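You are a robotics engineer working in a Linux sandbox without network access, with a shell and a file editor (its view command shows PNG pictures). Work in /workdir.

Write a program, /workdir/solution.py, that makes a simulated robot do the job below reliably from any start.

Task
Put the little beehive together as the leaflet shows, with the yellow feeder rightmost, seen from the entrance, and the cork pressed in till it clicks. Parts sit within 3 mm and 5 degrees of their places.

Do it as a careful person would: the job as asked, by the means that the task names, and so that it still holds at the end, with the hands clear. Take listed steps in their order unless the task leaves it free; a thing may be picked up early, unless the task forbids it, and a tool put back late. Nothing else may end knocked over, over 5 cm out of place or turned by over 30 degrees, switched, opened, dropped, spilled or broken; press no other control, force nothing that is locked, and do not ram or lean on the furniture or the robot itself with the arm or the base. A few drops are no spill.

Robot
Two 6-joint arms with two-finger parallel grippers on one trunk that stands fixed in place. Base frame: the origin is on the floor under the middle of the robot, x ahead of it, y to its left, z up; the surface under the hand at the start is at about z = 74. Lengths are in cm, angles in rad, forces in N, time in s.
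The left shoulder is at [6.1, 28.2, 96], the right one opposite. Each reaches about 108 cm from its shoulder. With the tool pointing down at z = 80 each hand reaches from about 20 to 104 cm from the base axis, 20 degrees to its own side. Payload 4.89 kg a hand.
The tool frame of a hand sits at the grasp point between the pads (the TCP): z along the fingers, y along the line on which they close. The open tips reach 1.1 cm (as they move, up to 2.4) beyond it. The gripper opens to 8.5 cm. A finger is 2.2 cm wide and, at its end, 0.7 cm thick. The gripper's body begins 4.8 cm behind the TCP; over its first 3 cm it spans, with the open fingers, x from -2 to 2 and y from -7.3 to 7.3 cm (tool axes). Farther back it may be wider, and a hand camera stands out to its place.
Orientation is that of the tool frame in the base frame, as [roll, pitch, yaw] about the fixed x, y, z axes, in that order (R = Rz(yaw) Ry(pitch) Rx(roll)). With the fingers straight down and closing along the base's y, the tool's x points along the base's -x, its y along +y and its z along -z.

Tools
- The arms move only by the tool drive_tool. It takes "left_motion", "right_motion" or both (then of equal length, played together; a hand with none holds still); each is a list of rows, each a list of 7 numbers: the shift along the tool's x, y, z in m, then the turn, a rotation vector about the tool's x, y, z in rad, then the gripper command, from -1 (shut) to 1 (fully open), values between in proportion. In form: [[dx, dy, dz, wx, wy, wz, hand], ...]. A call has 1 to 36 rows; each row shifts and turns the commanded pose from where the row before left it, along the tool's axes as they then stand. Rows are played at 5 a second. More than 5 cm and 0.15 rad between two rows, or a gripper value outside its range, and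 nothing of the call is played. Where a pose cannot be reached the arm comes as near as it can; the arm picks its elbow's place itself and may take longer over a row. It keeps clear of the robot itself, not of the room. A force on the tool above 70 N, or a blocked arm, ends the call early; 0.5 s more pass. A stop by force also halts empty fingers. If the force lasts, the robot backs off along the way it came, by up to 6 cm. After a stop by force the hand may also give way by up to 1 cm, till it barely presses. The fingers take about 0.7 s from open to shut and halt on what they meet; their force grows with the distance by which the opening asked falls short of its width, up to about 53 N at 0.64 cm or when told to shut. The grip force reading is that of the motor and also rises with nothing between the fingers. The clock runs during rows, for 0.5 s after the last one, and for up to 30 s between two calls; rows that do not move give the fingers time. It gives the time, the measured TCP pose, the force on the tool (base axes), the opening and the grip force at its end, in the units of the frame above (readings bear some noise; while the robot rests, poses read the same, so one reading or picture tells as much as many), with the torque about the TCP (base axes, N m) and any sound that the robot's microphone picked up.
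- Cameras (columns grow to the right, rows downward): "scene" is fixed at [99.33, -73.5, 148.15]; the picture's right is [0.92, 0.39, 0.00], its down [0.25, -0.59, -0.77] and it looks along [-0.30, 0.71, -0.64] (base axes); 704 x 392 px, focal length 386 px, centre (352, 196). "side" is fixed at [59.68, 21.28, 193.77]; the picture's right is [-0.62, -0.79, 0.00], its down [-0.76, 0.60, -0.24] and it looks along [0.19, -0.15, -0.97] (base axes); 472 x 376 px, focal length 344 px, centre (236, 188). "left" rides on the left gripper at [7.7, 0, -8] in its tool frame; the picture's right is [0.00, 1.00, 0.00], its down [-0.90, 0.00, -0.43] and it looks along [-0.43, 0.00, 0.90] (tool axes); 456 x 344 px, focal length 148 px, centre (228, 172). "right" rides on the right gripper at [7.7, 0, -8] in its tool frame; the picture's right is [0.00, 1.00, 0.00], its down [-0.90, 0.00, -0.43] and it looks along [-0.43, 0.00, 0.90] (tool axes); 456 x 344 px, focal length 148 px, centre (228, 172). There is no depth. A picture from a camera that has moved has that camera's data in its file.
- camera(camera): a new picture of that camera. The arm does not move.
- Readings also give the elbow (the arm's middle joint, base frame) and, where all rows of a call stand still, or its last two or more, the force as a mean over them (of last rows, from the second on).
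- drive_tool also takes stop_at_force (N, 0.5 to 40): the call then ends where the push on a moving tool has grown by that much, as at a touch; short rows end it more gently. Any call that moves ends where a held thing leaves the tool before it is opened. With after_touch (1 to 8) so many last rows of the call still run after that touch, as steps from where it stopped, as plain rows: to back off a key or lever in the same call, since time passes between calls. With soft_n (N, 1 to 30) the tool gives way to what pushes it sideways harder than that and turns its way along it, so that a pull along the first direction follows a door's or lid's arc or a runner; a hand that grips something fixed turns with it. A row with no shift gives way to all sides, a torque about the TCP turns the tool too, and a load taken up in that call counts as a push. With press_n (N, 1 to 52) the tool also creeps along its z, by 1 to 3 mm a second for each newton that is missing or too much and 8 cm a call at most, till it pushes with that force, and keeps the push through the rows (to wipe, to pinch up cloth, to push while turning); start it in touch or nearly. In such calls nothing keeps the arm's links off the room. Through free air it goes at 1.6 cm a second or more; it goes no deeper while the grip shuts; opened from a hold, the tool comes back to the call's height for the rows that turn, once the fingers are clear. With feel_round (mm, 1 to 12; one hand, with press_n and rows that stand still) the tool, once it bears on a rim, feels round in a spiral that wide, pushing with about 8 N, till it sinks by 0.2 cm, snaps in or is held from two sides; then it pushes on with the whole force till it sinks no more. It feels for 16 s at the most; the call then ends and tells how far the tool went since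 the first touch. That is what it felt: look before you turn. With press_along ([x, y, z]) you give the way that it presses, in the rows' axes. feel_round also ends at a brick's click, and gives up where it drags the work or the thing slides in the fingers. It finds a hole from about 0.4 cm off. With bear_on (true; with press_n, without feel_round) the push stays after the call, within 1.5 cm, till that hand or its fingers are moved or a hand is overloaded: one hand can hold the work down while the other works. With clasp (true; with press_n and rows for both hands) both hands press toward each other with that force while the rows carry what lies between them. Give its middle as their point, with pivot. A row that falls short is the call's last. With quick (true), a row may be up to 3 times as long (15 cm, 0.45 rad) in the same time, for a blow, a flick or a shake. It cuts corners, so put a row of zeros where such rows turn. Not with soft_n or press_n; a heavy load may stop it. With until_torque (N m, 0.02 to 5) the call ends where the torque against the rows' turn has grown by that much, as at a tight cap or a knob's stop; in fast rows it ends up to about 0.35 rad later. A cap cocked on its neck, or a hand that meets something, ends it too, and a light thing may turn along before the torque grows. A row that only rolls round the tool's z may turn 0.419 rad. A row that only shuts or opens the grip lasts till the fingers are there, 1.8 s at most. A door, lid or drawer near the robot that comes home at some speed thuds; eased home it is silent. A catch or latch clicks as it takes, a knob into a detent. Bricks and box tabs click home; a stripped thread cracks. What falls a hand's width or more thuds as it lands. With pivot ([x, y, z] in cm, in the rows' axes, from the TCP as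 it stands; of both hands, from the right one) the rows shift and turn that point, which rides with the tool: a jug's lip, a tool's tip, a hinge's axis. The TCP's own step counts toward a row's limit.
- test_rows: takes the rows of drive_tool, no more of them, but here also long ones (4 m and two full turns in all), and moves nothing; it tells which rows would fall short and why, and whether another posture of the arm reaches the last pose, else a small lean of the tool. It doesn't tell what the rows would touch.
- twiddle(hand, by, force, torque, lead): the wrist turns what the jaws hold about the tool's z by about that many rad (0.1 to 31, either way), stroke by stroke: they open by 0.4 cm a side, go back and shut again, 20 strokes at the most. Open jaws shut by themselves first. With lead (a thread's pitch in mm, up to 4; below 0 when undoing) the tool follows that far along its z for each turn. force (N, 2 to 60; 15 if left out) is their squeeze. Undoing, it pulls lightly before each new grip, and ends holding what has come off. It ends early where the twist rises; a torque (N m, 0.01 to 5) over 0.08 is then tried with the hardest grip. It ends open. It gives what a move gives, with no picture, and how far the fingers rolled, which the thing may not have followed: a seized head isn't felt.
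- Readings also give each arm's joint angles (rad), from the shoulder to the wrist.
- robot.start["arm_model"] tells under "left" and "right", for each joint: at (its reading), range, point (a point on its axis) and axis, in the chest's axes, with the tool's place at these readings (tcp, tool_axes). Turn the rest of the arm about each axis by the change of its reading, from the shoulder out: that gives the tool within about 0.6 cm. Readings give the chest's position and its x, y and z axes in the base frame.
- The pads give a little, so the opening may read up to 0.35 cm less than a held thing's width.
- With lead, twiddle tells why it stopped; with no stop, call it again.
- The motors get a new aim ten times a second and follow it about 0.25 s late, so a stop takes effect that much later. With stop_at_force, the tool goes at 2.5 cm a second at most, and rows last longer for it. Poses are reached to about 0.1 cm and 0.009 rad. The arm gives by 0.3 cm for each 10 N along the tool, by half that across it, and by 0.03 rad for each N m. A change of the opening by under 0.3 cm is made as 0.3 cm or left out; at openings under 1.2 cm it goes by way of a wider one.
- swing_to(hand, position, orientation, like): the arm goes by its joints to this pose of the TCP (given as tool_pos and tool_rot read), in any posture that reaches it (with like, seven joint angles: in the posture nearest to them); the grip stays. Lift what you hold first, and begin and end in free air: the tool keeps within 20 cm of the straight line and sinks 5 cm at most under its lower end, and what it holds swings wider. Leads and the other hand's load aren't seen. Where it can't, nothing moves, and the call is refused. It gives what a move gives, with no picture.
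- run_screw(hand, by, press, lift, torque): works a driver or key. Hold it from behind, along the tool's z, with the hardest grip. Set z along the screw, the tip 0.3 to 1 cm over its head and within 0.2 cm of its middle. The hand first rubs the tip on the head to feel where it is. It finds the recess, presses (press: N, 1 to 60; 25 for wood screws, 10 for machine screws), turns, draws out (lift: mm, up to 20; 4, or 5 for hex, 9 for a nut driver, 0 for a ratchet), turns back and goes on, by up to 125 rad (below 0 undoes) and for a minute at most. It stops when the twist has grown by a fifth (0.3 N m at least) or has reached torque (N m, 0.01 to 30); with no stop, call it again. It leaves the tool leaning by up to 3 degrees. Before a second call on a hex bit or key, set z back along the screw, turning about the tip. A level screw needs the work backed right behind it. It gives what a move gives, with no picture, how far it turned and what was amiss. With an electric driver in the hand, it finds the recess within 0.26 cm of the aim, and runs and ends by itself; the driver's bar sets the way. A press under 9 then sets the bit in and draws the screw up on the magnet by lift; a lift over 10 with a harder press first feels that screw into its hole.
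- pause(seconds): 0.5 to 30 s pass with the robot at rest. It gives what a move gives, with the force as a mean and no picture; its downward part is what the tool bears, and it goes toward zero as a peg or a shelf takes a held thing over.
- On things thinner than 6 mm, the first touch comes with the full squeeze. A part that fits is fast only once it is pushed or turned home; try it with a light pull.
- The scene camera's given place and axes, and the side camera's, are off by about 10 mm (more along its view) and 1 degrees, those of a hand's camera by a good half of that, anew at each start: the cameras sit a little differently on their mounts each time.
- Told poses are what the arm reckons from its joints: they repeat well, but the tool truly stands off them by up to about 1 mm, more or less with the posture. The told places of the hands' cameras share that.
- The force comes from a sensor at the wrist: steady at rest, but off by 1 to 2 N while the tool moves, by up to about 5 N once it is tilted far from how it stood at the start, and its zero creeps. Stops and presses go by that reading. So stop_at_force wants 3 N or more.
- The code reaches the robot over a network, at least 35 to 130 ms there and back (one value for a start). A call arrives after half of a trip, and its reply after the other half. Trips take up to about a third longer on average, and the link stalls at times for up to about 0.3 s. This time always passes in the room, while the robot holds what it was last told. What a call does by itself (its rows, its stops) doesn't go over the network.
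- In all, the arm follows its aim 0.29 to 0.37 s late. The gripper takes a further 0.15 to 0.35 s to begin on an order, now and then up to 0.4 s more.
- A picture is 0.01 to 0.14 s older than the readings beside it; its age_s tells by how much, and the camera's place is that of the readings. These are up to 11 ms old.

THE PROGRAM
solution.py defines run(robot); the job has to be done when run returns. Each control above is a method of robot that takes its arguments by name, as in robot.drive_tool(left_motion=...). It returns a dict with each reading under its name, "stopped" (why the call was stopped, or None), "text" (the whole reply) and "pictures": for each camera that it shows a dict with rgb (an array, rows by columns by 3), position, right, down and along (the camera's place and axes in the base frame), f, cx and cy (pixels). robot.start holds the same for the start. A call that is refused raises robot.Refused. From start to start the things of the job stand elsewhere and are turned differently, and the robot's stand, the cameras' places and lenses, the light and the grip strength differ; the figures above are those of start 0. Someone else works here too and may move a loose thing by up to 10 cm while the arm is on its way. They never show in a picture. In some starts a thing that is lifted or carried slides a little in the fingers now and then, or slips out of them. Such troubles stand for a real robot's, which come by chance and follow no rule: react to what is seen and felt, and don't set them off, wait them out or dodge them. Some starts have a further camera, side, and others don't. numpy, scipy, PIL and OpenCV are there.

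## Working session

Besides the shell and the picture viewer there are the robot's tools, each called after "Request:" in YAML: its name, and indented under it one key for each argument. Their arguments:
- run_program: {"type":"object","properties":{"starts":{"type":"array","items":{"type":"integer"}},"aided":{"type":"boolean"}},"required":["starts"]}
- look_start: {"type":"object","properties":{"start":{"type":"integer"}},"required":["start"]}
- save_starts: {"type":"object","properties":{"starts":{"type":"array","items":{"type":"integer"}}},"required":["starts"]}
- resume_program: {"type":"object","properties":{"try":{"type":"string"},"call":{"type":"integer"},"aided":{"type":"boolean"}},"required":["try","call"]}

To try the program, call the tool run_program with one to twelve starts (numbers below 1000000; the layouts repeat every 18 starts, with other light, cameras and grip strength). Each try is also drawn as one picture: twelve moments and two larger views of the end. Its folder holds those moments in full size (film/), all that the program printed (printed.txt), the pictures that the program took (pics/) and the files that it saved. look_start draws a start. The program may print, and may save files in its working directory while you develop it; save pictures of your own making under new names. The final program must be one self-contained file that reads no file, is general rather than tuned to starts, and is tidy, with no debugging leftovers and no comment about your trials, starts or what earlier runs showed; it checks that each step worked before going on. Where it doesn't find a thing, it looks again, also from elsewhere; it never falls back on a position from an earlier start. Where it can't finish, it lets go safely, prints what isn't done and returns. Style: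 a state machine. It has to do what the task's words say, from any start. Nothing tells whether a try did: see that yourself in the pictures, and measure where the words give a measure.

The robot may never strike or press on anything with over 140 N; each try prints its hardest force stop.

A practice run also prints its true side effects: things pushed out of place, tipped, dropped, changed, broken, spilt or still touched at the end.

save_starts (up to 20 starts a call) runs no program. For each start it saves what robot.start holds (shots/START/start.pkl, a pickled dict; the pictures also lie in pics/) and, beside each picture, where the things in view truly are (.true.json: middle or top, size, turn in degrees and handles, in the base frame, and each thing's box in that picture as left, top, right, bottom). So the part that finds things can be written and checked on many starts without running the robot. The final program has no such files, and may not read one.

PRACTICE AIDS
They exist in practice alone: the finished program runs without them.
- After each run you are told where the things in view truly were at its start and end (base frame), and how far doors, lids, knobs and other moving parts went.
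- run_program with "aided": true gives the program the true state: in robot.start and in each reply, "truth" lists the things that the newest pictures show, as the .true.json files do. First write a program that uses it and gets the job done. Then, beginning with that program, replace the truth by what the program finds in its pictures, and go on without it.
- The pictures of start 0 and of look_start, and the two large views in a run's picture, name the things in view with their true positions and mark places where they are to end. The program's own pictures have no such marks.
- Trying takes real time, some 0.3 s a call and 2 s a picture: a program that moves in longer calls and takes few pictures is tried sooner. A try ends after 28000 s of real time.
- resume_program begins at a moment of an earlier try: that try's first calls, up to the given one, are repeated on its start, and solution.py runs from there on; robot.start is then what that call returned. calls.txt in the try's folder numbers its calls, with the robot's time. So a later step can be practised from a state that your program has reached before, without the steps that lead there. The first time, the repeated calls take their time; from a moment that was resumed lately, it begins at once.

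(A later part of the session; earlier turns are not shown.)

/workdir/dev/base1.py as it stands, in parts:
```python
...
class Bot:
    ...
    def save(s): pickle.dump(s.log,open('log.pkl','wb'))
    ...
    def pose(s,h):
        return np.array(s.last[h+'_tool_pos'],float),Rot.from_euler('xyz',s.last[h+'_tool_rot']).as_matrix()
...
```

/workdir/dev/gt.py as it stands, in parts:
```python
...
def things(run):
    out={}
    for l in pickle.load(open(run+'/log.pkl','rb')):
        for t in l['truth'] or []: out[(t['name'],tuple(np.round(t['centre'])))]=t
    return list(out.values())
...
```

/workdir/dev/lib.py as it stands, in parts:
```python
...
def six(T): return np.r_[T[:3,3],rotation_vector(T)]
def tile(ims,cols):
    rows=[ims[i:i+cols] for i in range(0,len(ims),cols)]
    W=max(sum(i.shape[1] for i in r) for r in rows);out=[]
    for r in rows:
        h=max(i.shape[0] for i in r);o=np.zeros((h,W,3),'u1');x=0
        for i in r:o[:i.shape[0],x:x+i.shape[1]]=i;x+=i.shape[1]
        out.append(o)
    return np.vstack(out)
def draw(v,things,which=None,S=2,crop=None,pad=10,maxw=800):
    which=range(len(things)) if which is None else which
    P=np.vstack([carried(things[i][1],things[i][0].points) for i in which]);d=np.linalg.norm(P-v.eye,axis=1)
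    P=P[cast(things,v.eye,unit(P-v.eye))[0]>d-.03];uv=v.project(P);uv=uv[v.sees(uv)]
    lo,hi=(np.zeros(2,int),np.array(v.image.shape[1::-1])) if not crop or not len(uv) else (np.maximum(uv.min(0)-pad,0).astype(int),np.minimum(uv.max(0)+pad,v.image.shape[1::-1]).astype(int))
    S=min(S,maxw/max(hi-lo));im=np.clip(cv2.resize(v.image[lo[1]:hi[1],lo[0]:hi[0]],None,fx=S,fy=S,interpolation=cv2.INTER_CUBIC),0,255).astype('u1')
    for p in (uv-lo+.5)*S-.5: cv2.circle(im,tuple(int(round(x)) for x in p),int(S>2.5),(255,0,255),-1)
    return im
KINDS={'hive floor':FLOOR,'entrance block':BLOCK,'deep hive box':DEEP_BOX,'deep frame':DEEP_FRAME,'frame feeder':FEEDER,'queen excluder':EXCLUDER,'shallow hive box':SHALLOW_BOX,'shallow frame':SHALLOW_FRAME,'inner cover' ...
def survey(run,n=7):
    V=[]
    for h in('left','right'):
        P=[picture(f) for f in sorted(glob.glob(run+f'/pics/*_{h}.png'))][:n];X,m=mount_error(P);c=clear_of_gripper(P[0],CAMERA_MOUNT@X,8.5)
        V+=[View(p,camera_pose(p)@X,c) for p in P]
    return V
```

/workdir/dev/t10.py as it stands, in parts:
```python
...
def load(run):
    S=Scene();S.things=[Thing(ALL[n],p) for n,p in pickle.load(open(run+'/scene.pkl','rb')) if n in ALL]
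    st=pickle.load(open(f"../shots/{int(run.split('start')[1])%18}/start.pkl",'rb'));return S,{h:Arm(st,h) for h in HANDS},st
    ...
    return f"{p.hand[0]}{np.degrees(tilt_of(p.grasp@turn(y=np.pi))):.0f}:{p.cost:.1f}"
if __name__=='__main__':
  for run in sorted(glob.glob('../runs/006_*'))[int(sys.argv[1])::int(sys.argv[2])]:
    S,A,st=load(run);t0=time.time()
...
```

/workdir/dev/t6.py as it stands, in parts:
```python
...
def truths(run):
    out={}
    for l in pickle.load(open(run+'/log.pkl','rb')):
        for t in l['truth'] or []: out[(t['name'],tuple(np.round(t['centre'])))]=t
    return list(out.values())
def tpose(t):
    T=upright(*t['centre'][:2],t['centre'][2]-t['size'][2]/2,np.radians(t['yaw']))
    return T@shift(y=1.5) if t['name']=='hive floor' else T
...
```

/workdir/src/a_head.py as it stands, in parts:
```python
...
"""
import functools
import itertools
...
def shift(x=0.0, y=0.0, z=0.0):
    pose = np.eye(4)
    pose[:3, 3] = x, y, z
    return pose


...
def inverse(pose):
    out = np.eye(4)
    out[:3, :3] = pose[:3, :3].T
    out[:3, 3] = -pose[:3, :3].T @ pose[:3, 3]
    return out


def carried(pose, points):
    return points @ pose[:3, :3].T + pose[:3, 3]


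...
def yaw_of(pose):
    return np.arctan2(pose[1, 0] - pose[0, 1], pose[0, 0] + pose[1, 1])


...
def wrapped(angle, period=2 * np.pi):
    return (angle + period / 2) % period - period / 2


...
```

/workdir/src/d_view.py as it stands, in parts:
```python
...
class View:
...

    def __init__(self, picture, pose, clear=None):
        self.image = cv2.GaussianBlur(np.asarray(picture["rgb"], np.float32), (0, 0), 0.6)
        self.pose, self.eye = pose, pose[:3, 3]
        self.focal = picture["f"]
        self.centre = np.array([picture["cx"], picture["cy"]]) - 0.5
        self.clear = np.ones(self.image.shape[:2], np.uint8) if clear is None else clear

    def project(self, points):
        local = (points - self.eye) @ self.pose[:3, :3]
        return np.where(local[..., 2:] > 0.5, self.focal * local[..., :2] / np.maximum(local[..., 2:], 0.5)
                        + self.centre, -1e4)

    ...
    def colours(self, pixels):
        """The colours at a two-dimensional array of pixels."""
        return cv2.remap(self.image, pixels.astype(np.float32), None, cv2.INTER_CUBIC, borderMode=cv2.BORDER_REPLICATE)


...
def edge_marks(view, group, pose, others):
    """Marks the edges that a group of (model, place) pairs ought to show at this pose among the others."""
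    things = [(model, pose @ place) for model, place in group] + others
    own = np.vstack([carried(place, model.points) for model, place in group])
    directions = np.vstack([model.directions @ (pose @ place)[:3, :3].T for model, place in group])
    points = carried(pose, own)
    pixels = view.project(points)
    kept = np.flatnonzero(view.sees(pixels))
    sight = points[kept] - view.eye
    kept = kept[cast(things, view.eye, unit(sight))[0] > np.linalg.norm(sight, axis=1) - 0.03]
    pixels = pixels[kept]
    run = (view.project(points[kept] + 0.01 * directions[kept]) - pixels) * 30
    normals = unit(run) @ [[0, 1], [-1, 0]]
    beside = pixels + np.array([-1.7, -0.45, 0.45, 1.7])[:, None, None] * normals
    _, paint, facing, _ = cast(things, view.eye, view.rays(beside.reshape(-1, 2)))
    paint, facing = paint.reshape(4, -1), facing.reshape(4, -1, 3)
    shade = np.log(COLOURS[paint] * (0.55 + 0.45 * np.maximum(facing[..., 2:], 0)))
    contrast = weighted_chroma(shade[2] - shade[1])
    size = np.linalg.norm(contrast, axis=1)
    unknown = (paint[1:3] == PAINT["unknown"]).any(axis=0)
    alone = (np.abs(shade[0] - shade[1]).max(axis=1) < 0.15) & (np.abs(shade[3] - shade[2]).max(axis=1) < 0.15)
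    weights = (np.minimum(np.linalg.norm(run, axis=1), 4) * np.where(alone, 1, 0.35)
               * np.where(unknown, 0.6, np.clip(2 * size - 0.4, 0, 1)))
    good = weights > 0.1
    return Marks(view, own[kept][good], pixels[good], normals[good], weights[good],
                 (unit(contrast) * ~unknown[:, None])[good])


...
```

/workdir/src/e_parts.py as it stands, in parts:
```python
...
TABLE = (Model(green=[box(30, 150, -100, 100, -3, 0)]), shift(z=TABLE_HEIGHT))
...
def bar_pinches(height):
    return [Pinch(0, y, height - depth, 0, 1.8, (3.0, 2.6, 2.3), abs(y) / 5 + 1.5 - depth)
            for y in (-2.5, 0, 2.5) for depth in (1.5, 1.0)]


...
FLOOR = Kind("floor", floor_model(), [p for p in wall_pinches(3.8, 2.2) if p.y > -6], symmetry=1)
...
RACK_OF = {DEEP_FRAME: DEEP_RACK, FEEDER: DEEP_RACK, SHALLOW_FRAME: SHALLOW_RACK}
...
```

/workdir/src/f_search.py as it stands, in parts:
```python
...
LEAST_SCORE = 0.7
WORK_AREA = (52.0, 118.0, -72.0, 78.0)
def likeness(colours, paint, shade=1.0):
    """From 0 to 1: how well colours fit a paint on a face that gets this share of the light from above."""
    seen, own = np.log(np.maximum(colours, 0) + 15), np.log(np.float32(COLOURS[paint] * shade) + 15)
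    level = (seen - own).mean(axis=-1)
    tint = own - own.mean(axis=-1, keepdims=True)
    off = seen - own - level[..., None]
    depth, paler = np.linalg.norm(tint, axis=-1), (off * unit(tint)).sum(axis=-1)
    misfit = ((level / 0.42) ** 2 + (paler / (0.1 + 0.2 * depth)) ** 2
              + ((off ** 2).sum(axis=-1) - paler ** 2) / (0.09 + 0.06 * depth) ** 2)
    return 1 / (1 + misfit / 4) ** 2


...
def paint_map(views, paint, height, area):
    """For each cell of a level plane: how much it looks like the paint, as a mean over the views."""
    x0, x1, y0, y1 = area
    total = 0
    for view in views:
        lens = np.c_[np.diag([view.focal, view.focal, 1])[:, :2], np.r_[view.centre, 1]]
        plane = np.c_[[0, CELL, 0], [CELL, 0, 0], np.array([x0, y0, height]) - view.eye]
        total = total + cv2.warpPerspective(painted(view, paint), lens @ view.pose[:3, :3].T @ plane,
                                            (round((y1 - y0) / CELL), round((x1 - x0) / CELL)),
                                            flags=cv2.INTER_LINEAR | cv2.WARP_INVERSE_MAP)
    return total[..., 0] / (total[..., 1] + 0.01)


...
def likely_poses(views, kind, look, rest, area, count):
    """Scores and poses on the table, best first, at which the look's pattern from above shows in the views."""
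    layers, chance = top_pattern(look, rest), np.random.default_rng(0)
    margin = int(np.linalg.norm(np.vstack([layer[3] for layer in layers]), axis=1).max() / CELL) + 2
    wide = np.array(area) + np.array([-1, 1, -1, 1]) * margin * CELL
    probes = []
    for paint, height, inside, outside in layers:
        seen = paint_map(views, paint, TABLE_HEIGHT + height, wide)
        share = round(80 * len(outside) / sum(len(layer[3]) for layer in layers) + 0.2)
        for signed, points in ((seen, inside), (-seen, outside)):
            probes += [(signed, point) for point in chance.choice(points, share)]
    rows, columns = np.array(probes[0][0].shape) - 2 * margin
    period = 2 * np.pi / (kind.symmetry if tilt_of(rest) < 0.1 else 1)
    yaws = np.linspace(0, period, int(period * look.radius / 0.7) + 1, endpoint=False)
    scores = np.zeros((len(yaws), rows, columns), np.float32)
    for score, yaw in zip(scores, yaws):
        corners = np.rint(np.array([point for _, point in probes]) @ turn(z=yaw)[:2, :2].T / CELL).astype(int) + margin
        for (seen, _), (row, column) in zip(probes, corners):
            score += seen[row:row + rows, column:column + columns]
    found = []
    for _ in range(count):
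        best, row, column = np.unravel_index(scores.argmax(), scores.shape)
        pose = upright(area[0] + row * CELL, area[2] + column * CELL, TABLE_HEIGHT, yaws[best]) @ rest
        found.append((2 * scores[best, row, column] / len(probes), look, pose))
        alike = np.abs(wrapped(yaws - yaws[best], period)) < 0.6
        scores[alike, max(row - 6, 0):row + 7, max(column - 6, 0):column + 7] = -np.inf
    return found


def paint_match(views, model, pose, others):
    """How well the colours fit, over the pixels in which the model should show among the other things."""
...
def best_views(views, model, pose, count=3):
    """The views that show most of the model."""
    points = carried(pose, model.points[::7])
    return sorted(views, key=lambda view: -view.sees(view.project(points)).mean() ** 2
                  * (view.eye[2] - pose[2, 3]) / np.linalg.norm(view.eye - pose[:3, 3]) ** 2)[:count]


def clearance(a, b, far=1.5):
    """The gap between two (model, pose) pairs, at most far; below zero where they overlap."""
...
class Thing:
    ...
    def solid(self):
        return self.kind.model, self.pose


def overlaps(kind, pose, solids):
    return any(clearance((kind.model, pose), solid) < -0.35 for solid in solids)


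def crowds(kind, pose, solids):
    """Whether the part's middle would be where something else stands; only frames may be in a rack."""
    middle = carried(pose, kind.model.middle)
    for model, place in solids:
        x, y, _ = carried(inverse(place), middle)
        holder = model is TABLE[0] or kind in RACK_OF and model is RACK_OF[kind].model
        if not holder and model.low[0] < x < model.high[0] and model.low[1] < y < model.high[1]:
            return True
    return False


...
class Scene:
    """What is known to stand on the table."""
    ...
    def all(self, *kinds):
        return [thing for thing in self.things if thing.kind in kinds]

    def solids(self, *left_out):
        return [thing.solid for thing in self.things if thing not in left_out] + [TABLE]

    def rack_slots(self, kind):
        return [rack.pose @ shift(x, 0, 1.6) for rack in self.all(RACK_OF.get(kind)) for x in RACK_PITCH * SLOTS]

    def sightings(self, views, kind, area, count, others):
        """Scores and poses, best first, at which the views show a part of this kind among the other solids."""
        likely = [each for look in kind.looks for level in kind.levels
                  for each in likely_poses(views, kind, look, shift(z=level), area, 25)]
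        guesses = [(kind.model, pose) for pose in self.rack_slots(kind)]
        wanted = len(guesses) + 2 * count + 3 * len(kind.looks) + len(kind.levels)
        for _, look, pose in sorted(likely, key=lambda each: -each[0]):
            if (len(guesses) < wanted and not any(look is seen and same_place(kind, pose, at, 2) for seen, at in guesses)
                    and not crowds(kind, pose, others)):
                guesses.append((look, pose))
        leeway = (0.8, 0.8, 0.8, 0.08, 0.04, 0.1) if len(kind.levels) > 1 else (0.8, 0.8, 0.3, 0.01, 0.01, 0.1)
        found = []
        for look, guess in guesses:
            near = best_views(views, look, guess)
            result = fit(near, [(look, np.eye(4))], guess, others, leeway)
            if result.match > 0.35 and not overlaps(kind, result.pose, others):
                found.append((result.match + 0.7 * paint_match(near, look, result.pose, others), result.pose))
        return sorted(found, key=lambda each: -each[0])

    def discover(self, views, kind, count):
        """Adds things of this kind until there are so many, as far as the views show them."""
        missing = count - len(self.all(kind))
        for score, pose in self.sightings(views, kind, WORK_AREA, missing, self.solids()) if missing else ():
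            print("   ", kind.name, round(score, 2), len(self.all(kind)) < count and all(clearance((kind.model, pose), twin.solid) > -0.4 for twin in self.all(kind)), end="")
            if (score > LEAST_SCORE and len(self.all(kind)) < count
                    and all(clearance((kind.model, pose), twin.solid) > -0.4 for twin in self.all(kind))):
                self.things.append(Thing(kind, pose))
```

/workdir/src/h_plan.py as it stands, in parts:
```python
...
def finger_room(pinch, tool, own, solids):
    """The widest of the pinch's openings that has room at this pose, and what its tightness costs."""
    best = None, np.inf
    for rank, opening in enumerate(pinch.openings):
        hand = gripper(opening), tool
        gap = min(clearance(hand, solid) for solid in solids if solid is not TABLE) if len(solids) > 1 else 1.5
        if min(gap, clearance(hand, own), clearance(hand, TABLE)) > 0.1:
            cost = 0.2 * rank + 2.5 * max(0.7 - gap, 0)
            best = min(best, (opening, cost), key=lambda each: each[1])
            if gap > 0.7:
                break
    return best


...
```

```bash
cd /workdir && python3 - <<'E'
import re
def sub(f,a,b,n=1):
    s=open(f).read(); assert a in s,(f,a); open(f,'w').write(s.replace(a,b,n))
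s=open('src/f_search.py').read()
s=re.sub(r'\n +print\("   ", kind.name.*','',s); open('src/f_search.py','w').write(s)
sub('src/e_parts.py','(3.0, 2.6, 2.3)','(3.0, 2.6, 2.2)')
sub('src/h_plan.py','clearance(hand, TABLE)) > 0.1:','clearance(hand, TABLE)) > 0.05:')
sub('src/a_head.py','import functools','import enum\nimport functools')
sub('src/d_view.py','''    def __init__(self, picture, pose, clear=None):''','''    def __init__(self, picture, pose, clear=None):''')
sub('src/d_view.py','''if clear is None else clear
''','''if clear is None else clear
        self.carrying = []      # the (model, pose) of what the hand held
''')
sub('src/d_view.py','''    things = [(model, pose @ place) for model, place in group] + others
''','''    things = [(model, pose @ place) for model, place in group] + others + view.carrying
''')
E
cat > dev/top.py <<'E'
from t10 import *
def top(S,extra=(),title=''):
    im=np.full((int(70*3),int(150*3),3),255,'u1')
    f=lambda p:np.int32(np.c_[(78-p[:,1])*3,(122-p[:,0])*3])
    for x in range(60,121,10): cv2.line(im,(0,(122-x)*3),(450,(122-x)*3),(225,225,225))
    cv2.line(im,(78*3,0),(78*3,210),(225,225,225))
    for t in S.things:
        c=tuple(int(v*.8) for v in COLOURS[t.kind.model.paints[-1]]);h=cv2.convexHull(f(carried(t.pose,t.kind.model.points)))
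        cv2.polylines(im,[h],True,c,2 if t.kind is FLOOR else 1)
        if t.kind not in RACK_OF: cv2.putText(im,''.join(w[0] for w in t.kind.name.split()),tuple(f(t.pose[None,:3,3])[0]),0,.35,(0,0,0))
    for m,p in extra: cv2.polylines(im,[cv2.convexHull(f(carried(p,m.points)))],True,(255,0,255),1)
    cv2.putText(im,title,(2,12),0,.5,(255,0,0));return im
if __name__=='__main__':
    Image.fromarray(tile([top(load(r)[0],title=r[-2:]) for r in sorted(glob.glob('../runs/006_*'))],3)).save('a.png')
E
cd dev && export OMP_NUM_THREADS=1 OPENBLAS_NUM_THREADS=1 && python3 top.py && (python3 t10.py 0 2 > g0.txt & python3 t10.py 1 2 > g1.txt; wait; cat g0.txt g1.txt | grep -v '\[\[')
```

```text
19 [86. -1.] -93 6 l0:0.0 l10:0.2 l10:2.9 l20:2.6 l20:2.4 l20:3.4 l0:0.5 r10:0.2 r30:3.9 r20:3.0 r40:6.4 r10:4.5 l30:1.5 l20:1.3 r20:1.5
21 [85. -0.] -90 4 l0:0.3 l0:0.2 l10:2.8 l10:2.5 l20:2.4 l20:3.1 l0:0.3 r20:0.7 l20:3.1 r20:2.9 NONE NONE l30:2.2 r20:1.4 r20:1.2
23 [ 88. -10.] -95 5 NONE l30:2.0 r20:3.1 l30:3.5 l30:3.8 r20:3.7 r0:0.6 r10:0.3 r20:3.5 r20:2.4 r20:2.4 r20:3.0 l40:3.9 r20:1.3 r20:0.8
25 [84.  6.] -90 5 r0:0.0 l0:0.1 l10:2.6 l10:2.1 l10:2.2 l10:2.8 l0:0.2 r10:0.8 r30:4.3 r30:3.1 r20:3.0 r20:8.0 l30:2.7 l10:0.9 r30:2.0
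28 [81.  0.] -92 8 l0:0.0 l10:0.2 l0:2.7 l10:2.5 l10:2.0 l10:2.6 l0:0.2 r10:0.2 r20:3.0 r20:2.4 r10:2.0 r10:2.6 l0:0.3 NONE r20:0.8
32 [85. -0.] -90 6 r0:0.0 l0:0.1 l10:2.8 l10:2.6 l20:2.5 l20:3.3 l0:0.4 r20:0.6 l20:3.1 r20:2.9 r20:2.5 r10:3.4 NONE l20:1.3 r20:1.2
20 [79.  6.] 84 9 l0:0.0 l20:0.6 l10:2.7 l0:2.0 l0:1.8 l0:2.4 l0:0.2 r0:0.1 r10:2.6 r20:2.5 r20:2.7 r30:3.9 l30:2.6 l10:0.9 r20:0.8
22 [99. -1.] -24 2 r30:1.4 l30:2.7 r40:5.3 r40:5.2 NONE NONE r20:1.4 r30:1.8 r40:5.5 r40:6.4 NONE NONE l30:2.9 r40:3.7 NONE
24 [83.  2.] 13 8 r0:0.0 l10:0.4 l0:2.7 l10:2.3 l20:2.6 l20:3.8 l0:0.1 r0:0.0 r20:3.3 l30:3.7 NONE NONE l10:0.4 l10:1.1 r40:4.7
27 [83. -0.] -93 7 l0:0.0 l10:0.4 l10:2.7 l10:2.1 l10:2.2 l20:3.0 l0:0.2 r10:0.2 r20:3.7 r20:2.8 r20:2.4 NONE NONE r20:1.3 r20:0.8
29 [85. 10.] -90 5 l0:0.0 l0:0.2 l10:2.8 l10:2.1 l10:2.0 l10:2.6 l0:0.1 r20:0.7 NONE NONE NONE NONE l20:0.8 l10:0.9 r30:2.3
33 [87. -2.] -169 4 l0:0.2 l30:1.7 l40:6.0 l30:4.0 l20:3.0 l20:3.2 r0:0.1 r0:0.1 l40:6.8 NONE r40:5.7 r20:4.3 l10:0.5 r20:1.4 NONE
```

View /workdir/dev/a.png

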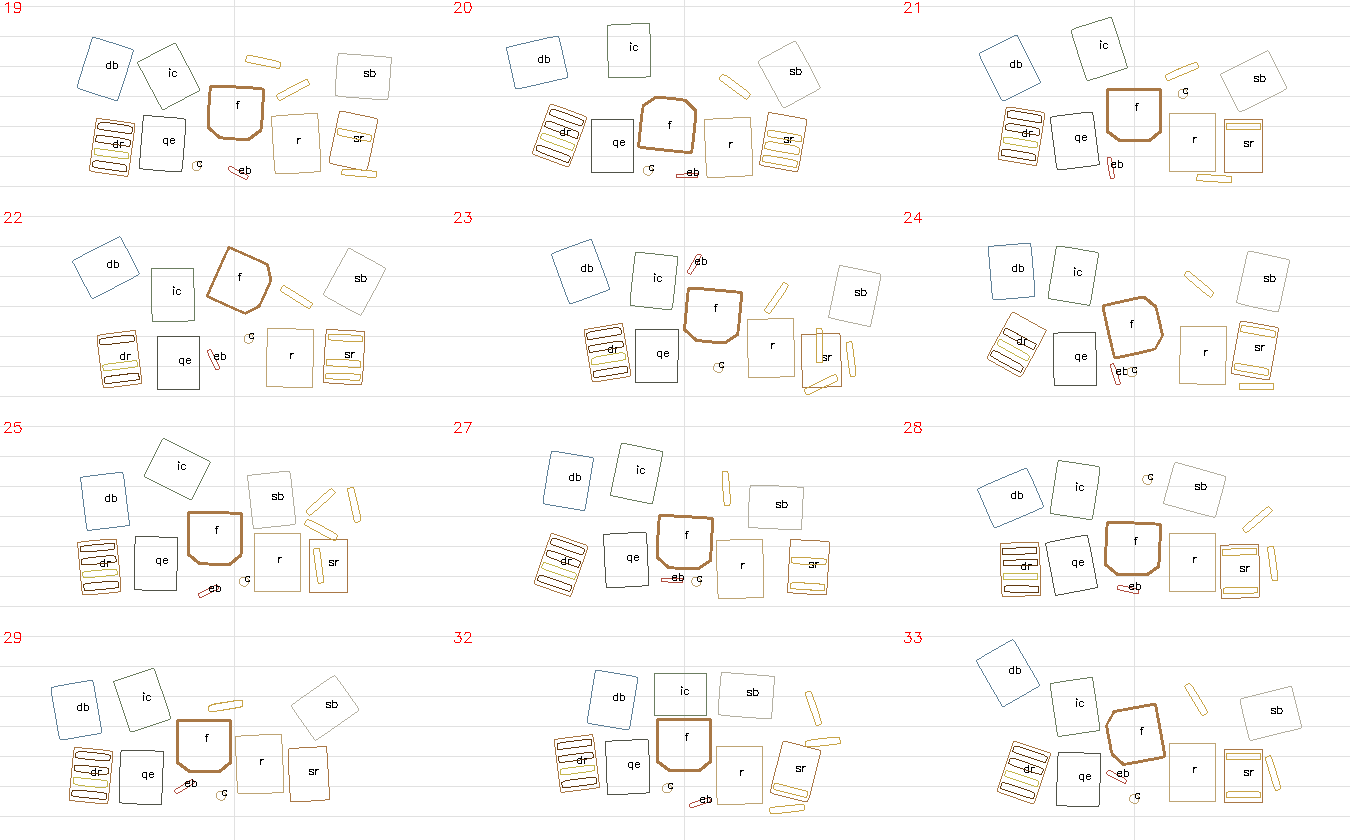

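```bash
cd /workdir/dev && export OMP_NUM_THREADS=1 OPENBLAS_NUM_THREADS=1 && python3 - <<'E'
from t10 import *
from t6 import truths
for t in truths('../runs/006_start29'):
    if 'shallow frame' in t['name']: print(t['centre'],t['size'],t['yaw'],t['tilt'])
S,A,st=load('../runs/006_start29')
for t in S.all(SHALLOW_FRAME,SHALLOW_RACK): print(t.kind.name,six(t.pose))
E
ls -la ../runs/006_start29/scene.pkl
```

```text
[67.4, -25.2, 78.9] [1.8, 11.4, 6.6] 3.0 0
[62.4, -23.4, 77.3] [1.8, 11.4, 6.6] 3.0 0
[74.7, -36.4, 77.3] [1.8, 11.4, 6.6] -108.0 0
[96.7, 2.8, 77.3] [1.8, 11.4, 6.6] 9.0 0
shallow rack [ 73.902 -24.89   73.996  -0.003   0.001   0.056]
shallow frame [96.888  2.834 74.122  0.003 -0.049  0.163]
shallow frame [96.886  2.779 74.127 -0.008 -0.049  0.155]
shallow frame [96.844  2.834 74.17   0.003 -0.048  0.163]
shallow frame [96.854  2.797 74.169 -0.002 -0.049  0.158]
-rw-r--r-- 1 agent agent 3208 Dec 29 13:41 ../runs/006_start29/scene.pkl
```

View /workdir/runs/006_start29/found.png

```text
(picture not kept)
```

```bash
cd /workdir && python3 - <<'E'
def sub(f,a,b,n=1):
    s=open(f).read(); assert a in s,(f,a); open(f,'w').write(s.replace(a,b,n))
sub('src/f_search.py','''            if (score > LEAST_SCORE and len(self.all(kind)) < count
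                    and all(clearance((kind.model, pose), twin.solid) > -0.4 for twin in self.all(kind))):
''','''            twins = [twin.solid for twin in self.all(kind)]
            if (score > LEAST_SCORE and len(twins) < count
                    and not crowds(kind, pose, twins) and not overlaps(kind, pose, twins)):
''')
E
cat > dev/t8.py <<'E'
from t6 import *
for run in sorted(glob.glob('../runs/006_*'))[int(sys.argv[1])::int(sys.argv[2])]:
    V=survey(run);V=[v for i,v in enumerate(V) if i%7 not in(2,5)];T=truths(run);t0=time.time();S=Scene();out=[]
    for k,n in INVENTORY.items():
        got=[];f=Scene.sightings
        S.sightings=lambda *a:(got.extend(f(S,*a)),got)[1]
        S.discover(V,k,n)
        sc=[s for s,p in got if any(p is t.pose for t in S.all(k))];no=[s for s,p in got if all(np.linalg.norm((p-t.pose)[:3,3])>1.5 for t in S.all(k))]
        tr=[tpose(t) for t in T if KINDS[t['name']] is k]
        e=[min([np.linalg.norm((t.pose-q)[:3,3])+(abs(wrapped(yaw_of(t.pose)-yaw_of(q),2*np.pi/k.symmetry))>.1 and k is not CORK)*9 for t in S.all(k)]+[99]) for q in tr]
        out.append(f"{k.name[:2]}{k.name.split()[-1][:2]} {min(sc+[9]):.2f}"+(f'|{no[0]:.2f}' if no and no[0]>.6 else '')+(' MISSING' if len(S.all(k))<n else '')+(f' ERR{max(e):.1f}' if e and max(e)>.45 else ''))
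    print(run[-2:],round(time.time()-t0),', '.join(out),flush=True)
    pickle.dump([(t.kind.name,t.pose) for t in S.things],open(run+'/scene.pkl','wb'))
    Image.fromarray(tile([draw(V[i],S.solids(),range(len(S.things)),S=1.5) for i in(2,3,6,8)],2)).save(run+'/found.png')
E
cd dev && export OMP_NUM_THREADS=1 OPENBLAS_NUM_THREADS=1 && (python3 t8.py 0 2 > g0.txt & python3 t8.py 1 2 > g1.txt; wait; cat g0.txt g1.txt)
```

```text
19 13 roro 1.56|1.04, debo 1.19|0.73, shbo 1.14|0.76, quex 1.28|0.79, inco 1.30|0.92, flfl 1.43, dera 1.17|0.87, shra 1.04|0.76, defr 1.19|0.93 ERR0.5, fefe 1.12|0.88 ERR0.6, shfr 1.25|0.99, enbl 1.54|0.79, coco 1.52
21 13 roro 1.45|0.99, debo 1.27|0.86, shbo 1.22|0.80, quex 1.34|0.85, inco 1.26|0.91, flfl 1.38, dera 1.17|0.83, shra 1.21|0.73, defr 1.20|0.84, fefe 1.12|0.82, shfr 1.33|0.98, enbl 1.49|0.91, coco 1.47
23 13 roro 1.54|1.04, debo 1.20|0.88, shbo 1.22|0.77, quex 1.27|0.90, inco 1.36|0.97, flfl 1.43|0.98, dera 1.23|0.96, shra 1.09|0.80, defr 1.10|0.95, fefe 1.15|0.78, shfr 1.07|1.02, enbl 1.37|0.85, coco 1.50|0.61
25 13 roro 1.57|1.07, debo 1.23|0.82, shbo 1.24|0.83, quex 1.25|0.85, inco 1.29|0.93, flfl 1.44, dera 1.22|0.99, shra 1.21|0.80, defr 1.18|0.88, fefe 1.19|0.82 ERR0.6, shfr 1.09|0.76, enbl 1.51|0.76, coco 1.51
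28 14 roro 1.53|0.99, debo 1.12, shbo 1.16|0.75, quex 1.26|0.88, inco 1.21|0.90, flfl 1.42|0.98, dera 1.06|0.87, shra 1.19|0.81, defr 1.06|0.63 MISSING ERR4.3, fefe 0.94|0.72, shfr 1.25, enbl 1.26|0.65, coco 1.41
32 14 roro 1.56|1.05, debo 1.22|0.84, shbo 1.15|0.84, quex 1.30|0.84, inco 1.32|0.97, flfl 1.41, dera 1.16|0.91, shra 1.20|0.81, defr 1.24|0.75, fefe 1.16|0.90 ERR0.7, shfr 1.31|0.93, enbl 1.53|0.91, coco 1.53
20 13 roro 1.53|1.03, debo 1.24|0.89, shbo 1.10|0.82, quex 1.28|0.90, inco 1.24|0.93, flfl 1.46|1.08, dera 1.14|0.83, shra 1.14|0.83, defr 1.09|0.78, fefe 1.08|0.87 ERR0.6, shfr 1.25 ERR0.7, enbl 1.45|0.77, coco 1.46
22 13 roro 1.50|0.98, debo 1.28|0.76, shbo 1.07|0.63, quex 1.34|0.92, inco 1.31|0.96, flfl 1.26, dera 1.29|0.93, shra 1.07|0.82, defr 1.24|0.96, fefe 1.21|0.96, shfr 1.14|1.00, enbl 1.50|0.75, coco 1.34
24 13 roro 1.53|0.98, debo 1.22|0.86, shbo 1.07|0.68, quex 1.33|0.88, inco 1.31|0.89, flfl 1.41|0.91, dera 1.17|0.83, shra 0.96|0.71, defr 1.15|0.78, fefe 1.14|0.90, shfr 1.24|1.01, enbl 1.49|0.75, coco 1.47
27 13 roro 1.39|0.85, debo 1.21|0.84, shbo 1.13, quex 1.20|0.80, inco 1.22|0.90, flfl 1.39, dera 1.23|0.90, shra 1.14|0.89, defr 1.18|0.84, fefe 1.10|0.99, shfr 1.22|0.98, enbl 1.43|0.78, coco 1.38
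29 13 roro 1.49|0.94, debo 1.20|0.84, shbo 1.02|0.64, quex 1.24|0.90, inco 1.31|0.94, flfl 1.45, dera 1.14|0.87, shra 1.10, defr 1.12|0.79, fefe 1.08|0.72, shfr 1.18 MISSING ERR5.8, enbl 1.48|0.72, coco 1.37|1.16
33 14 roro 1.50|1.02, debo 1.13|0.83, shbo 0.96, quex 1.28|0.85, inco 1.26|0.88, flfl 1.29, dera 1.16|0.81, shra 0.97|0.74, defr 1.19|0.80, fefe 1.12|0.91, shfr 1.24, enbl 1.48|0.76, coco 1.56
```

```bash
cd /workdir && python3 - <<'E'
s=open('src/f_search.py').read()
a=s.index('    def discover(')
s=s[:a]+'''    def discover(self, views, kind, count, least_score):
        """Adds things of this kind until there are so many, as far as the views show them."""
        known = None
        while known != len(self.all(kind)) < count:
            known = len(self.all(kind))
            for score, pose in self.sightings(views, kind, WORK_AREA, count - known, self.solids()):
                twins = [twin.solid for twin in self.all(kind)]
                if (score > least_score and len(twins) < count
                        and not crowds(kind, pose, twins) and not overlaps(kind, pose, twins)):
                    self.things.append(Thing(kind, pose))
'''
open('src/f_search.py','w').write(s)
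s=open('dev/t8.py').read().replace("S.sightings=lambda *a:(got.extend(f(S,*a)),got)[1]","S.sightings=lambda *a:(r:=f(S,*a),got.extend(r))[0]").replace("S.discover(V,k,n)","S.discover(V,k,n,.9)")
s=s.replace("for run in sorted(glob.glob('../runs/006_*'))[int(sys.argv[1])::int(sys.argv[2])]:","for run in ['../runs/006_start'+a for a in sys.argv[1:]]:")
open('dev/t8.py','w').write(s)
E
cd dev && export OMP_NUM_THREADS=1 OPENBLAS_NUM_THREADS=1 && (python3 t8.py 28 > g0.txt & python3 t8.py 29 > g1.txt; wait; cat g0.txt g1.txt)
```

```text
28 14 roro 1.53|0.99, debo 1.12, shbo 1.16|0.75, quex 1.26|0.88, inco 1.21|0.90, flfl 1.42|0.98, dera 1.06|0.87, shra 1.19|0.81, defr 1.06|0.63 MISSING ERR4.3, fefe 0.94|0.72, shfr 1.25, enbl 1.26|0.65, coco 1.41
29 14 roro 1.49|0.94, debo 1.20|0.84, shbo 1.02|0.64, quex 1.24|0.90, inco 1.31|0.94, flfl 1.45, dera 1.14|0.87, shra 1.10, defr 1.12|0.79, fefe 1.08|0.72, shfr 1.18 MISSING ERR5.8, enbl 1.48|0.72, coco 1.37|1.16
```

View /workdir/runs/006_start28/found.png

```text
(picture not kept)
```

```bash
cd /workdir/dev && export OMP_NUM_THREADS=1 OPENBLAS_NUM_THREADS=1 && cat > t11.py <<'E'
from t10 import *
from t6 import truths,tpose
ims=[]
for n,kind in((28,DEEP_FRAME),(29,SHALLOW_FRAME)):
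    run=f'../runs/006_start{n}';S,A,st=load(run);V=survey(run);V=[v for i,v in enumerate(V) if i%7 not in(2,5)]
    for t in truths(run):
        if KINDS[t['name']] is kind and all(np.linalg.norm((x.pose-tpose(t))[:3,3])>1.5 for x in S.all(kind)):
            q=tpose(t);print('truth',six(q))
            for g in [q]+[p for p in S.rack_slots(kind) if np.linalg.norm((p-q)[:3,3])<2]:
                B=best_views(V,kind.model,g);f=fit(B,[(kind.model,np.eye(4))],g,S.solids(),(0.8, 0.8, 0.8, 0.08, 0.04, 0.1))
                print([V.index(b) for b in B],six(g),six(f.pose),f.match,f.length,paint_match(B,kind.model,f.pose,S.solids()),[round(float(clearance((kind.model,f.pose),s)),2) for s in S.solids() if clearance((kind.model,f.pose),s)<0],crowds(kind,f.pose,S.solids()))
            ims+=[draw(b,[(kind.model,f.pose)]+S.solids(),[0],S=4,crop=1,maxw=420) for b in B]
Image.fromarray(tile(ims,3)).save('a.png')
E
python3 t11.py
```

```text
truth [74.1   37.7   75.6    0.     0.     0.035]
[1, 0, 2] [74.1   37.7   75.6    0.     0.     0.035] [74.22  37.49  75.479 -0.038  0.024  0.008] 0.7143167258961599 617.6370237376957 0.7178627786994805 [-0.48] False
[1, 0, 2] [74.376 37.93  75.731  0.003 -0.005  0.034] [74.275 37.527 75.518 -0.032  0.016  0.011] 0.7121036716383354 617.3390839691734 0.7254918516530806 [-0.41] False
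truth [ 62.4   -23.4    74.      0.      0.      0.052]
[6, 5, 2] [ 62.4   -23.4    74.      0.      0.      0.052] [ 62.502 -23.411  74.04   -0.006  -0.003   0.061] 0.7316421496454827 777.8668296829986 0.5191639567091859 [] False
```

View /workdir/dev/a.png

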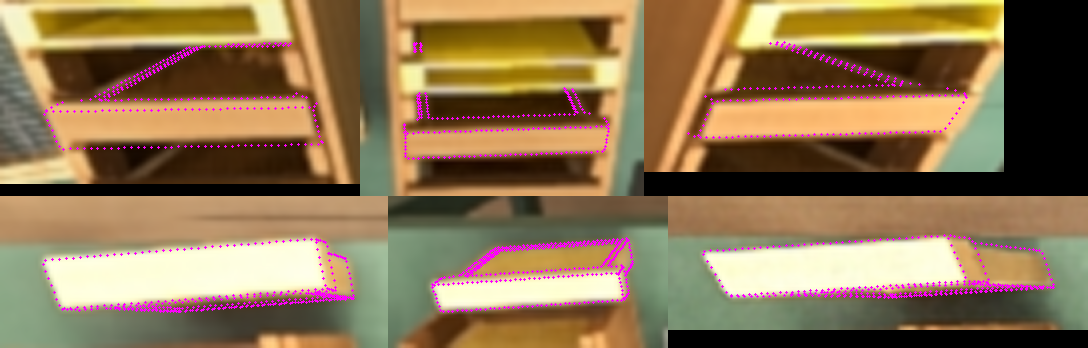

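```bash
cd /workdir && python3 - <<'E'
def sub(f,a,b,n=1):
    s=open(f).read(); assert a in s,(f,a); open(f,'w').write(s.replace(a,b,n))
sub('src/f_search.py','''    seen, own = np.log(np.maximum(colours, 0) + 15), np.log(np.float32(COLOURS[paint] * shade) + 15)
''','''    own = np.float32(COLOURS[paint] * shade)
    unclipped = np.maximum(own * (colours / own).max(axis=-1, keepdims=True), colours)
    seen, own = np.log(np.where(colours > 245, unclipped, np.maximum(colours, 0)) + 15), np.log(own + 15)
''')
sub('src/f_search.py','''    return any(clearance((kind.model, pose), solid) < -0.35 for solid in solids)
''','''    snug = RACK_OF[kind].model if kind in RACK_OF else None
    return any(clearance((kind.model, pose), solid) < (-0.7 if solid[0] is snug else -0.4) for solid in solids)
''')
E
cd dev && export OMP_NUM_THREADS=1 OPENBLAS_NUM_THREADS=1 && (python3 t8.py 28 19 20 21 22 23 > g0.txt & python3 t8.py 29 24 25 27 32 33 > g1.txt; wait; cat g0.txt g1.txt)
```

```text
28 14 roro 1.53|0.99, debo 1.12, shbo 1.16|0.75, quex 1.26|0.88, inco 1.21|0.90, flfl 1.42|0.97, dera 1.06|0.87, shra 1.18|0.81, defr 1.05|0.79, fefe 0.94|0.75, shfr 1.25|0.88, enbl 1.27|0.66, coco 1.41
19 14 roro 1.56|1.04, debo 1.19|0.73, shbo 1.14|0.82, quex 1.29|0.80, inco 1.30|0.93, flfl 1.43, dera 1.17|0.87, shra 1.05|0.77, defr 1.19|1.16 ERR0.5, fefe 1.12|0.88 ERR0.6, shfr 1.28|0.95, enbl 1.54|0.79, coco 1.56
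20 15 roro 1.53|1.03, debo 1.24|0.89, shbo 1.10|0.82, quex 1.28|0.91, inco 1.24|0.93, flfl 1.46|1.08, dera 1.15|0.83, shra 1.14|0.83, defr 1.09|0.96, fefe 1.08|0.87 ERR0.6, shfr 1.25|0.93 ERR0.7, enbl 1.45|0.77, coco 1.50|1.05
21 15 roro 1.45|0.99, debo 1.27|0.86, shbo 1.22|0.80, quex 1.34|0.85, inco 1.26|0.91, flfl 1.38, dera 1.17|0.83, shra 1.20|0.84, defr 1.20|0.97, fefe 1.12|0.81, shfr 1.33|0.98, enbl 1.49|0.91, coco 1.47
22 14 roro 1.50|0.98, debo 1.28|0.76, shbo 1.07|0.63, quex 1.34|0.92, inco 1.31|0.96, flfl 1.26, dera 1.29|0.93, shra 1.07|0.82, defr 1.24|0.98, fefe 1.21|0.96, shfr 1.14|1.00, enbl 1.50|0.75, coco 1.34
23 14 roro 1.54|1.04, debo 1.20|0.88, shbo 1.22|0.77, quex 1.27|0.90, inco 1.36|0.97, flfl 1.43|0.98, dera 1.23|0.96, shra 1.09|0.80, defr 1.10|0.99, fefe 1.15|0.78, shfr 1.08|1.04, enbl 1.37|0.85, coco 1.51
29 15 roro 1.49|0.94, debo 1.20|0.84, shbo 1.02|0.64, quex 1.24|0.90, inco 1.31|0.94, flfl 1.45, dera 1.14|0.87, shra 1.10|0.81, defr 1.12|0.99, fefe 1.08|0.72, shfr 1.22|0.85 MISSING ERR5.8, enbl 1.48|0.72, coco 1.46|1.16
24 14 roro 1.53|0.98, debo 1.22|0.86, shbo 1.07|0.68, quex 1.33|0.88, inco 1.32|0.89, flfl 1.41|0.91, dera 1.17|0.83, shra 0.96|0.71, defr 1.15|0.90, fefe 1.14|0.90, shfr 1.24|1.03, enbl 1.48|0.75, coco 1.53
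25 15 roro 1.57|1.07, debo 1.23|0.82, shbo 1.24|0.83, quex 1.25|0.85, inco 1.29|0.93, flfl 1.44, dera 1.22|0.99, shra 1.21|0.80, defr 1.18|1.02, fefe 1.19|0.82 ERR0.6, shfr 1.10|0.76, enbl 1.51|0.76, coco 1.51
27 14 roro 1.39|0.85, debo 1.21|0.84, shbo 1.13, quex 1.20|0.80, inco 1.22|0.90, flfl 1.39, dera 1.23|0.90, shra 1.15|0.90, defr 1.18|0.99, fefe 1.11|0.99, shfr 1.24|0.98, enbl 1.43|0.78, coco 1.41
32 15 roro 1.56|1.05, debo 1.22|0.84, shbo 1.15|0.74, quex 1.30|0.84, inco 1.32|0.97, flfl 1.41, dera 1.16|0.91, shra 1.20|0.81, defr 1.24|0.99, fefe 1.16|0.90 ERR0.7, shfr 1.31|0.97, enbl 1.53|0.91, coco 1.55
33 14 roro 1.50|1.02, debo 1.13|0.83, shbo 0.96, quex 1.28|0.85, inco 1.26|0.88, flfl 1.29, dera 1.16|0.81, shra 0.97|0.74, defr 1.19|0.95, fefe 1.12|0.91, shfr 1.25|0.93, enbl 1.48|0.76, coco 1.56|0.64
```

```bash
cd /workdir/dev && export OMP_NUM_THREADS=1 OPENBLAS_NUM_THREADS=1 && cat > t12.py <<'E'
from t10 import *
run='../runs/006_start29';S,A,st=load(run);V=survey(run);V=[v for i,v in enumerate(V) if i%7 not in(2,5)];kind=SHALLOW_FRAME
L=sorted([each for level in kind.levels for each in likely_poses(V, kind, kind.model, shift(z=level), WORK_AREA, 25)],key=lambda e:-e[0])
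for s,_,p in L:
    if not crowds(kind,p,S.solids()): print(round(s,2),six(p)[[0,1,2,5]])
m=paint_map(V,PAINT['pine'],80.6,WORK_AREA)
Image.fromarray(np.uint8(cv2.resize(m,None,fx=3,fy=3)*255)).save('a.png')
for i in(6,5,2,7): print(V[i].colours(V[i].project(np.array([[[62.4,-23.4,80.6]]]))))
E
python3 t12.py | head -40; python3 t12.py | tail -4
```

```text
0.47 [95.2    3.6   75.6    0.209]
0.38 [ 52.8 -62.   74.    0. ]
0.38 [ 53.2 -61.6  74.8   0. ]
0.38 [ 53.2 -65.6  74.8   0. ]
0.38 [ 52.8 -66.   74.    0. ]
0.37 [ 53.2 -69.2  74.8   0. ]
0.37 [ 52.8 -69.6  74.    0. ]
0.37 [ 53.6 -61.6  75.6   0. ]
0.37 [ 53.6   -69.2    75.6     3.037]
0.37 [ 53.2   -72.     74.8     3.037]
0.36 [ 53.6 -65.6  75.6   0. ]
0.36 [ 53.6   -72.     75.6     3.037]
0.35 [95.6    0.8   75.6    0.105]
0.34 [ 52.8 -59.2  74.    0. ]
0.34 [ 53.2 -58.8  74.8   0. ]
0.34 [ 53.6 -58.8  75.6   0. ]
0.31 [94.8    6.4   75.6    0.209]
0.3 [ 74.4   -37.6    75.6     1.257]
0.3 [ 53.6   -56.     75.6     3.037]
0.28 [ 53.2   -56.     74.8     3.037]
0.28 [ 52.8   -56.4    74.      3.037]
0.27 [ 62.4   -22.     74.      0.105]
0.26 [96.4   -2.8   74.8    0.105]
0.25 [95.6   -2.    75.6    0.105]
0.25 [ 53.6   -53.2    75.6     3.037]
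0.25 [ 53.2   -53.2    74.8     3.037]
0.24 [95.2    8.4   74.8    0.105]
0.24 [ 68.8   -31.2    74.      0.419]
0.23 [ 77.6   -38.8    75.6     1.257]
0.23 [ 62.4   -24.8    74.      0.105]
0.23 [ 68.8   -31.6    74.8     0.419]
0.22 [ 52.8   -53.6    74.      3.037]
[[[254.976 255.    220.834]]]
[[[254.709 254.469 214.157]]]
[[[252.258 251.961 213.388]]]
[[[252.757 254.492 212.643]]]
[[[254.976 255.    220.834]]]
[[[254.709 254.469 214.157]]]
[[[252.258 251.961 213.388]]]
[[[252.757 254.492 212.643]]]
```

View /workdir/dev/a.png

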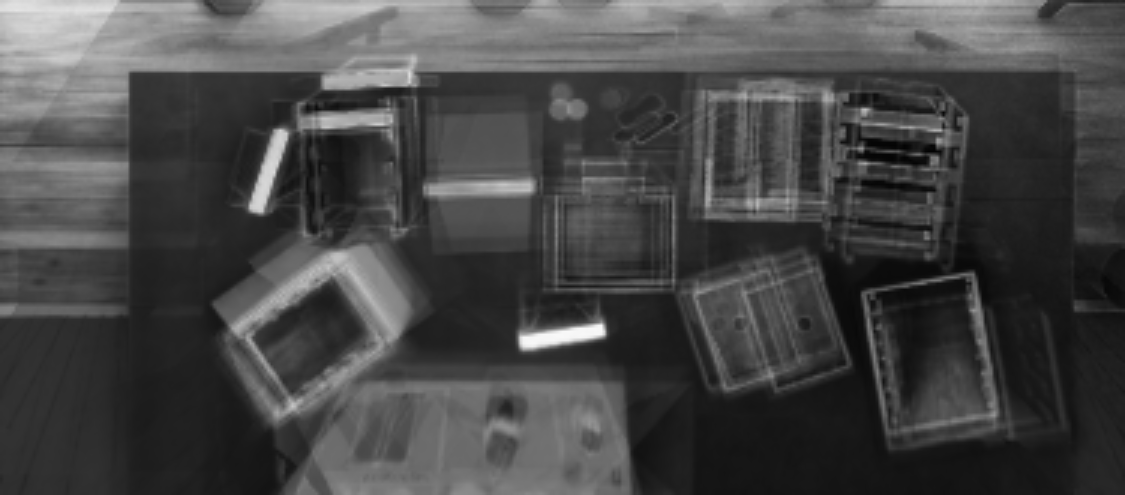

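```bash
cd /workdir && python3 - <<'E'
def sub(f,a,b,n=1):
    s=open(f).read(); assert a in s,(f,a); open(f,'w').write(s.replace(a,b,n))
sub('src/f_search.py','''    """For each cell of a level plane: how much it looks like the paint, as a mean over the views."""''',
'''    """For each cell of a level plane: how much the views show the paint there, and how much they show another."""''')
sub('src/f_search.py','''    return total[..., 0] / (total[..., 1] + 0.01)
''','''    return total[..., 0] / (total[..., 1] + 0.01), (total[..., 1] - total[..., 0]) / (total[..., 1] + 0.01)
''')
sub('src/f_search.py','''        seen = paint_map(views, paint, TABLE_HEIGHT + height, wide)
''','''        maps = paint_map(views, paint, TABLE_HEIGHT + height, wide)
''')
sub('src/f_search.py','''        for signed, points in ((seen, inside), (-seen, outside)):
            probes += [(signed, point) for point in chance.choice(points, share)]
''','''        for seen, points in zip(maps, (inside, outside)):
            probes += [(seen, point) for point in chance.choice(points, share)]
''')
sub('src/f_search.py',"2 * scores[best, row, column] / len(probes)","scores[best, row, column] / len(probes)")
sub('src/f_search.py','''        x, y, _ = carried(inverse(place), middle)
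        holder = model is TABLE[0] or kind in RACK_OF and model is RACK_OF[kind].model
        if not holder and model.low[0] < x < model.high[0] and model.low[1] < y < model.high[1]:
''','''        outside = np.abs(carried(inverse(place), middle) - model.middle) - (model.high - model.middle)
        holder = model is TABLE[0] or kind in RACK_OF and model is RACK_OF[kind].model
        if not holder and outside[:2].max() < 0.5:
''')
sub('src/f_search.py',"len(guesses) + 2 * count + 3 * len(kind.looks) + len(kind.levels)","len(guesses) + 2 * count + 3 * len(kind.looks) + 2 * len(kind.levels)")
E
cd dev && export OMP_NUM_THREADS=1 OPENBLAS_NUM_THREADS=1 && (python3 t8.py 28 19 20 21 22 23 > g0.txt & python3 t8.py 29 24 25 27 32 33 > g1.txt; wait; cat g0.txt g1.txt | grep -o -E '^[0-9]+ [0-9]+|[a-z]+ [0-9.|]+ (MISSING|ERR[0-9.]+)' | tr '\n' ' ')
```

```text
28 16 19 16 defr 1.19|1.16 ERR0.5 fefe 1.12|0.88 ERR0.6 20 16 fefe 1.08|0.87 ERR0.6 shfr 1.25|0.93 ERR0.7 21 17 22 16 23 17 29 16 24 16 25 16 fefe 1.19|0.82 ERR0.6 27 17 32 16 fefe 1.16|0.90 ERR0.7 33 17 
```

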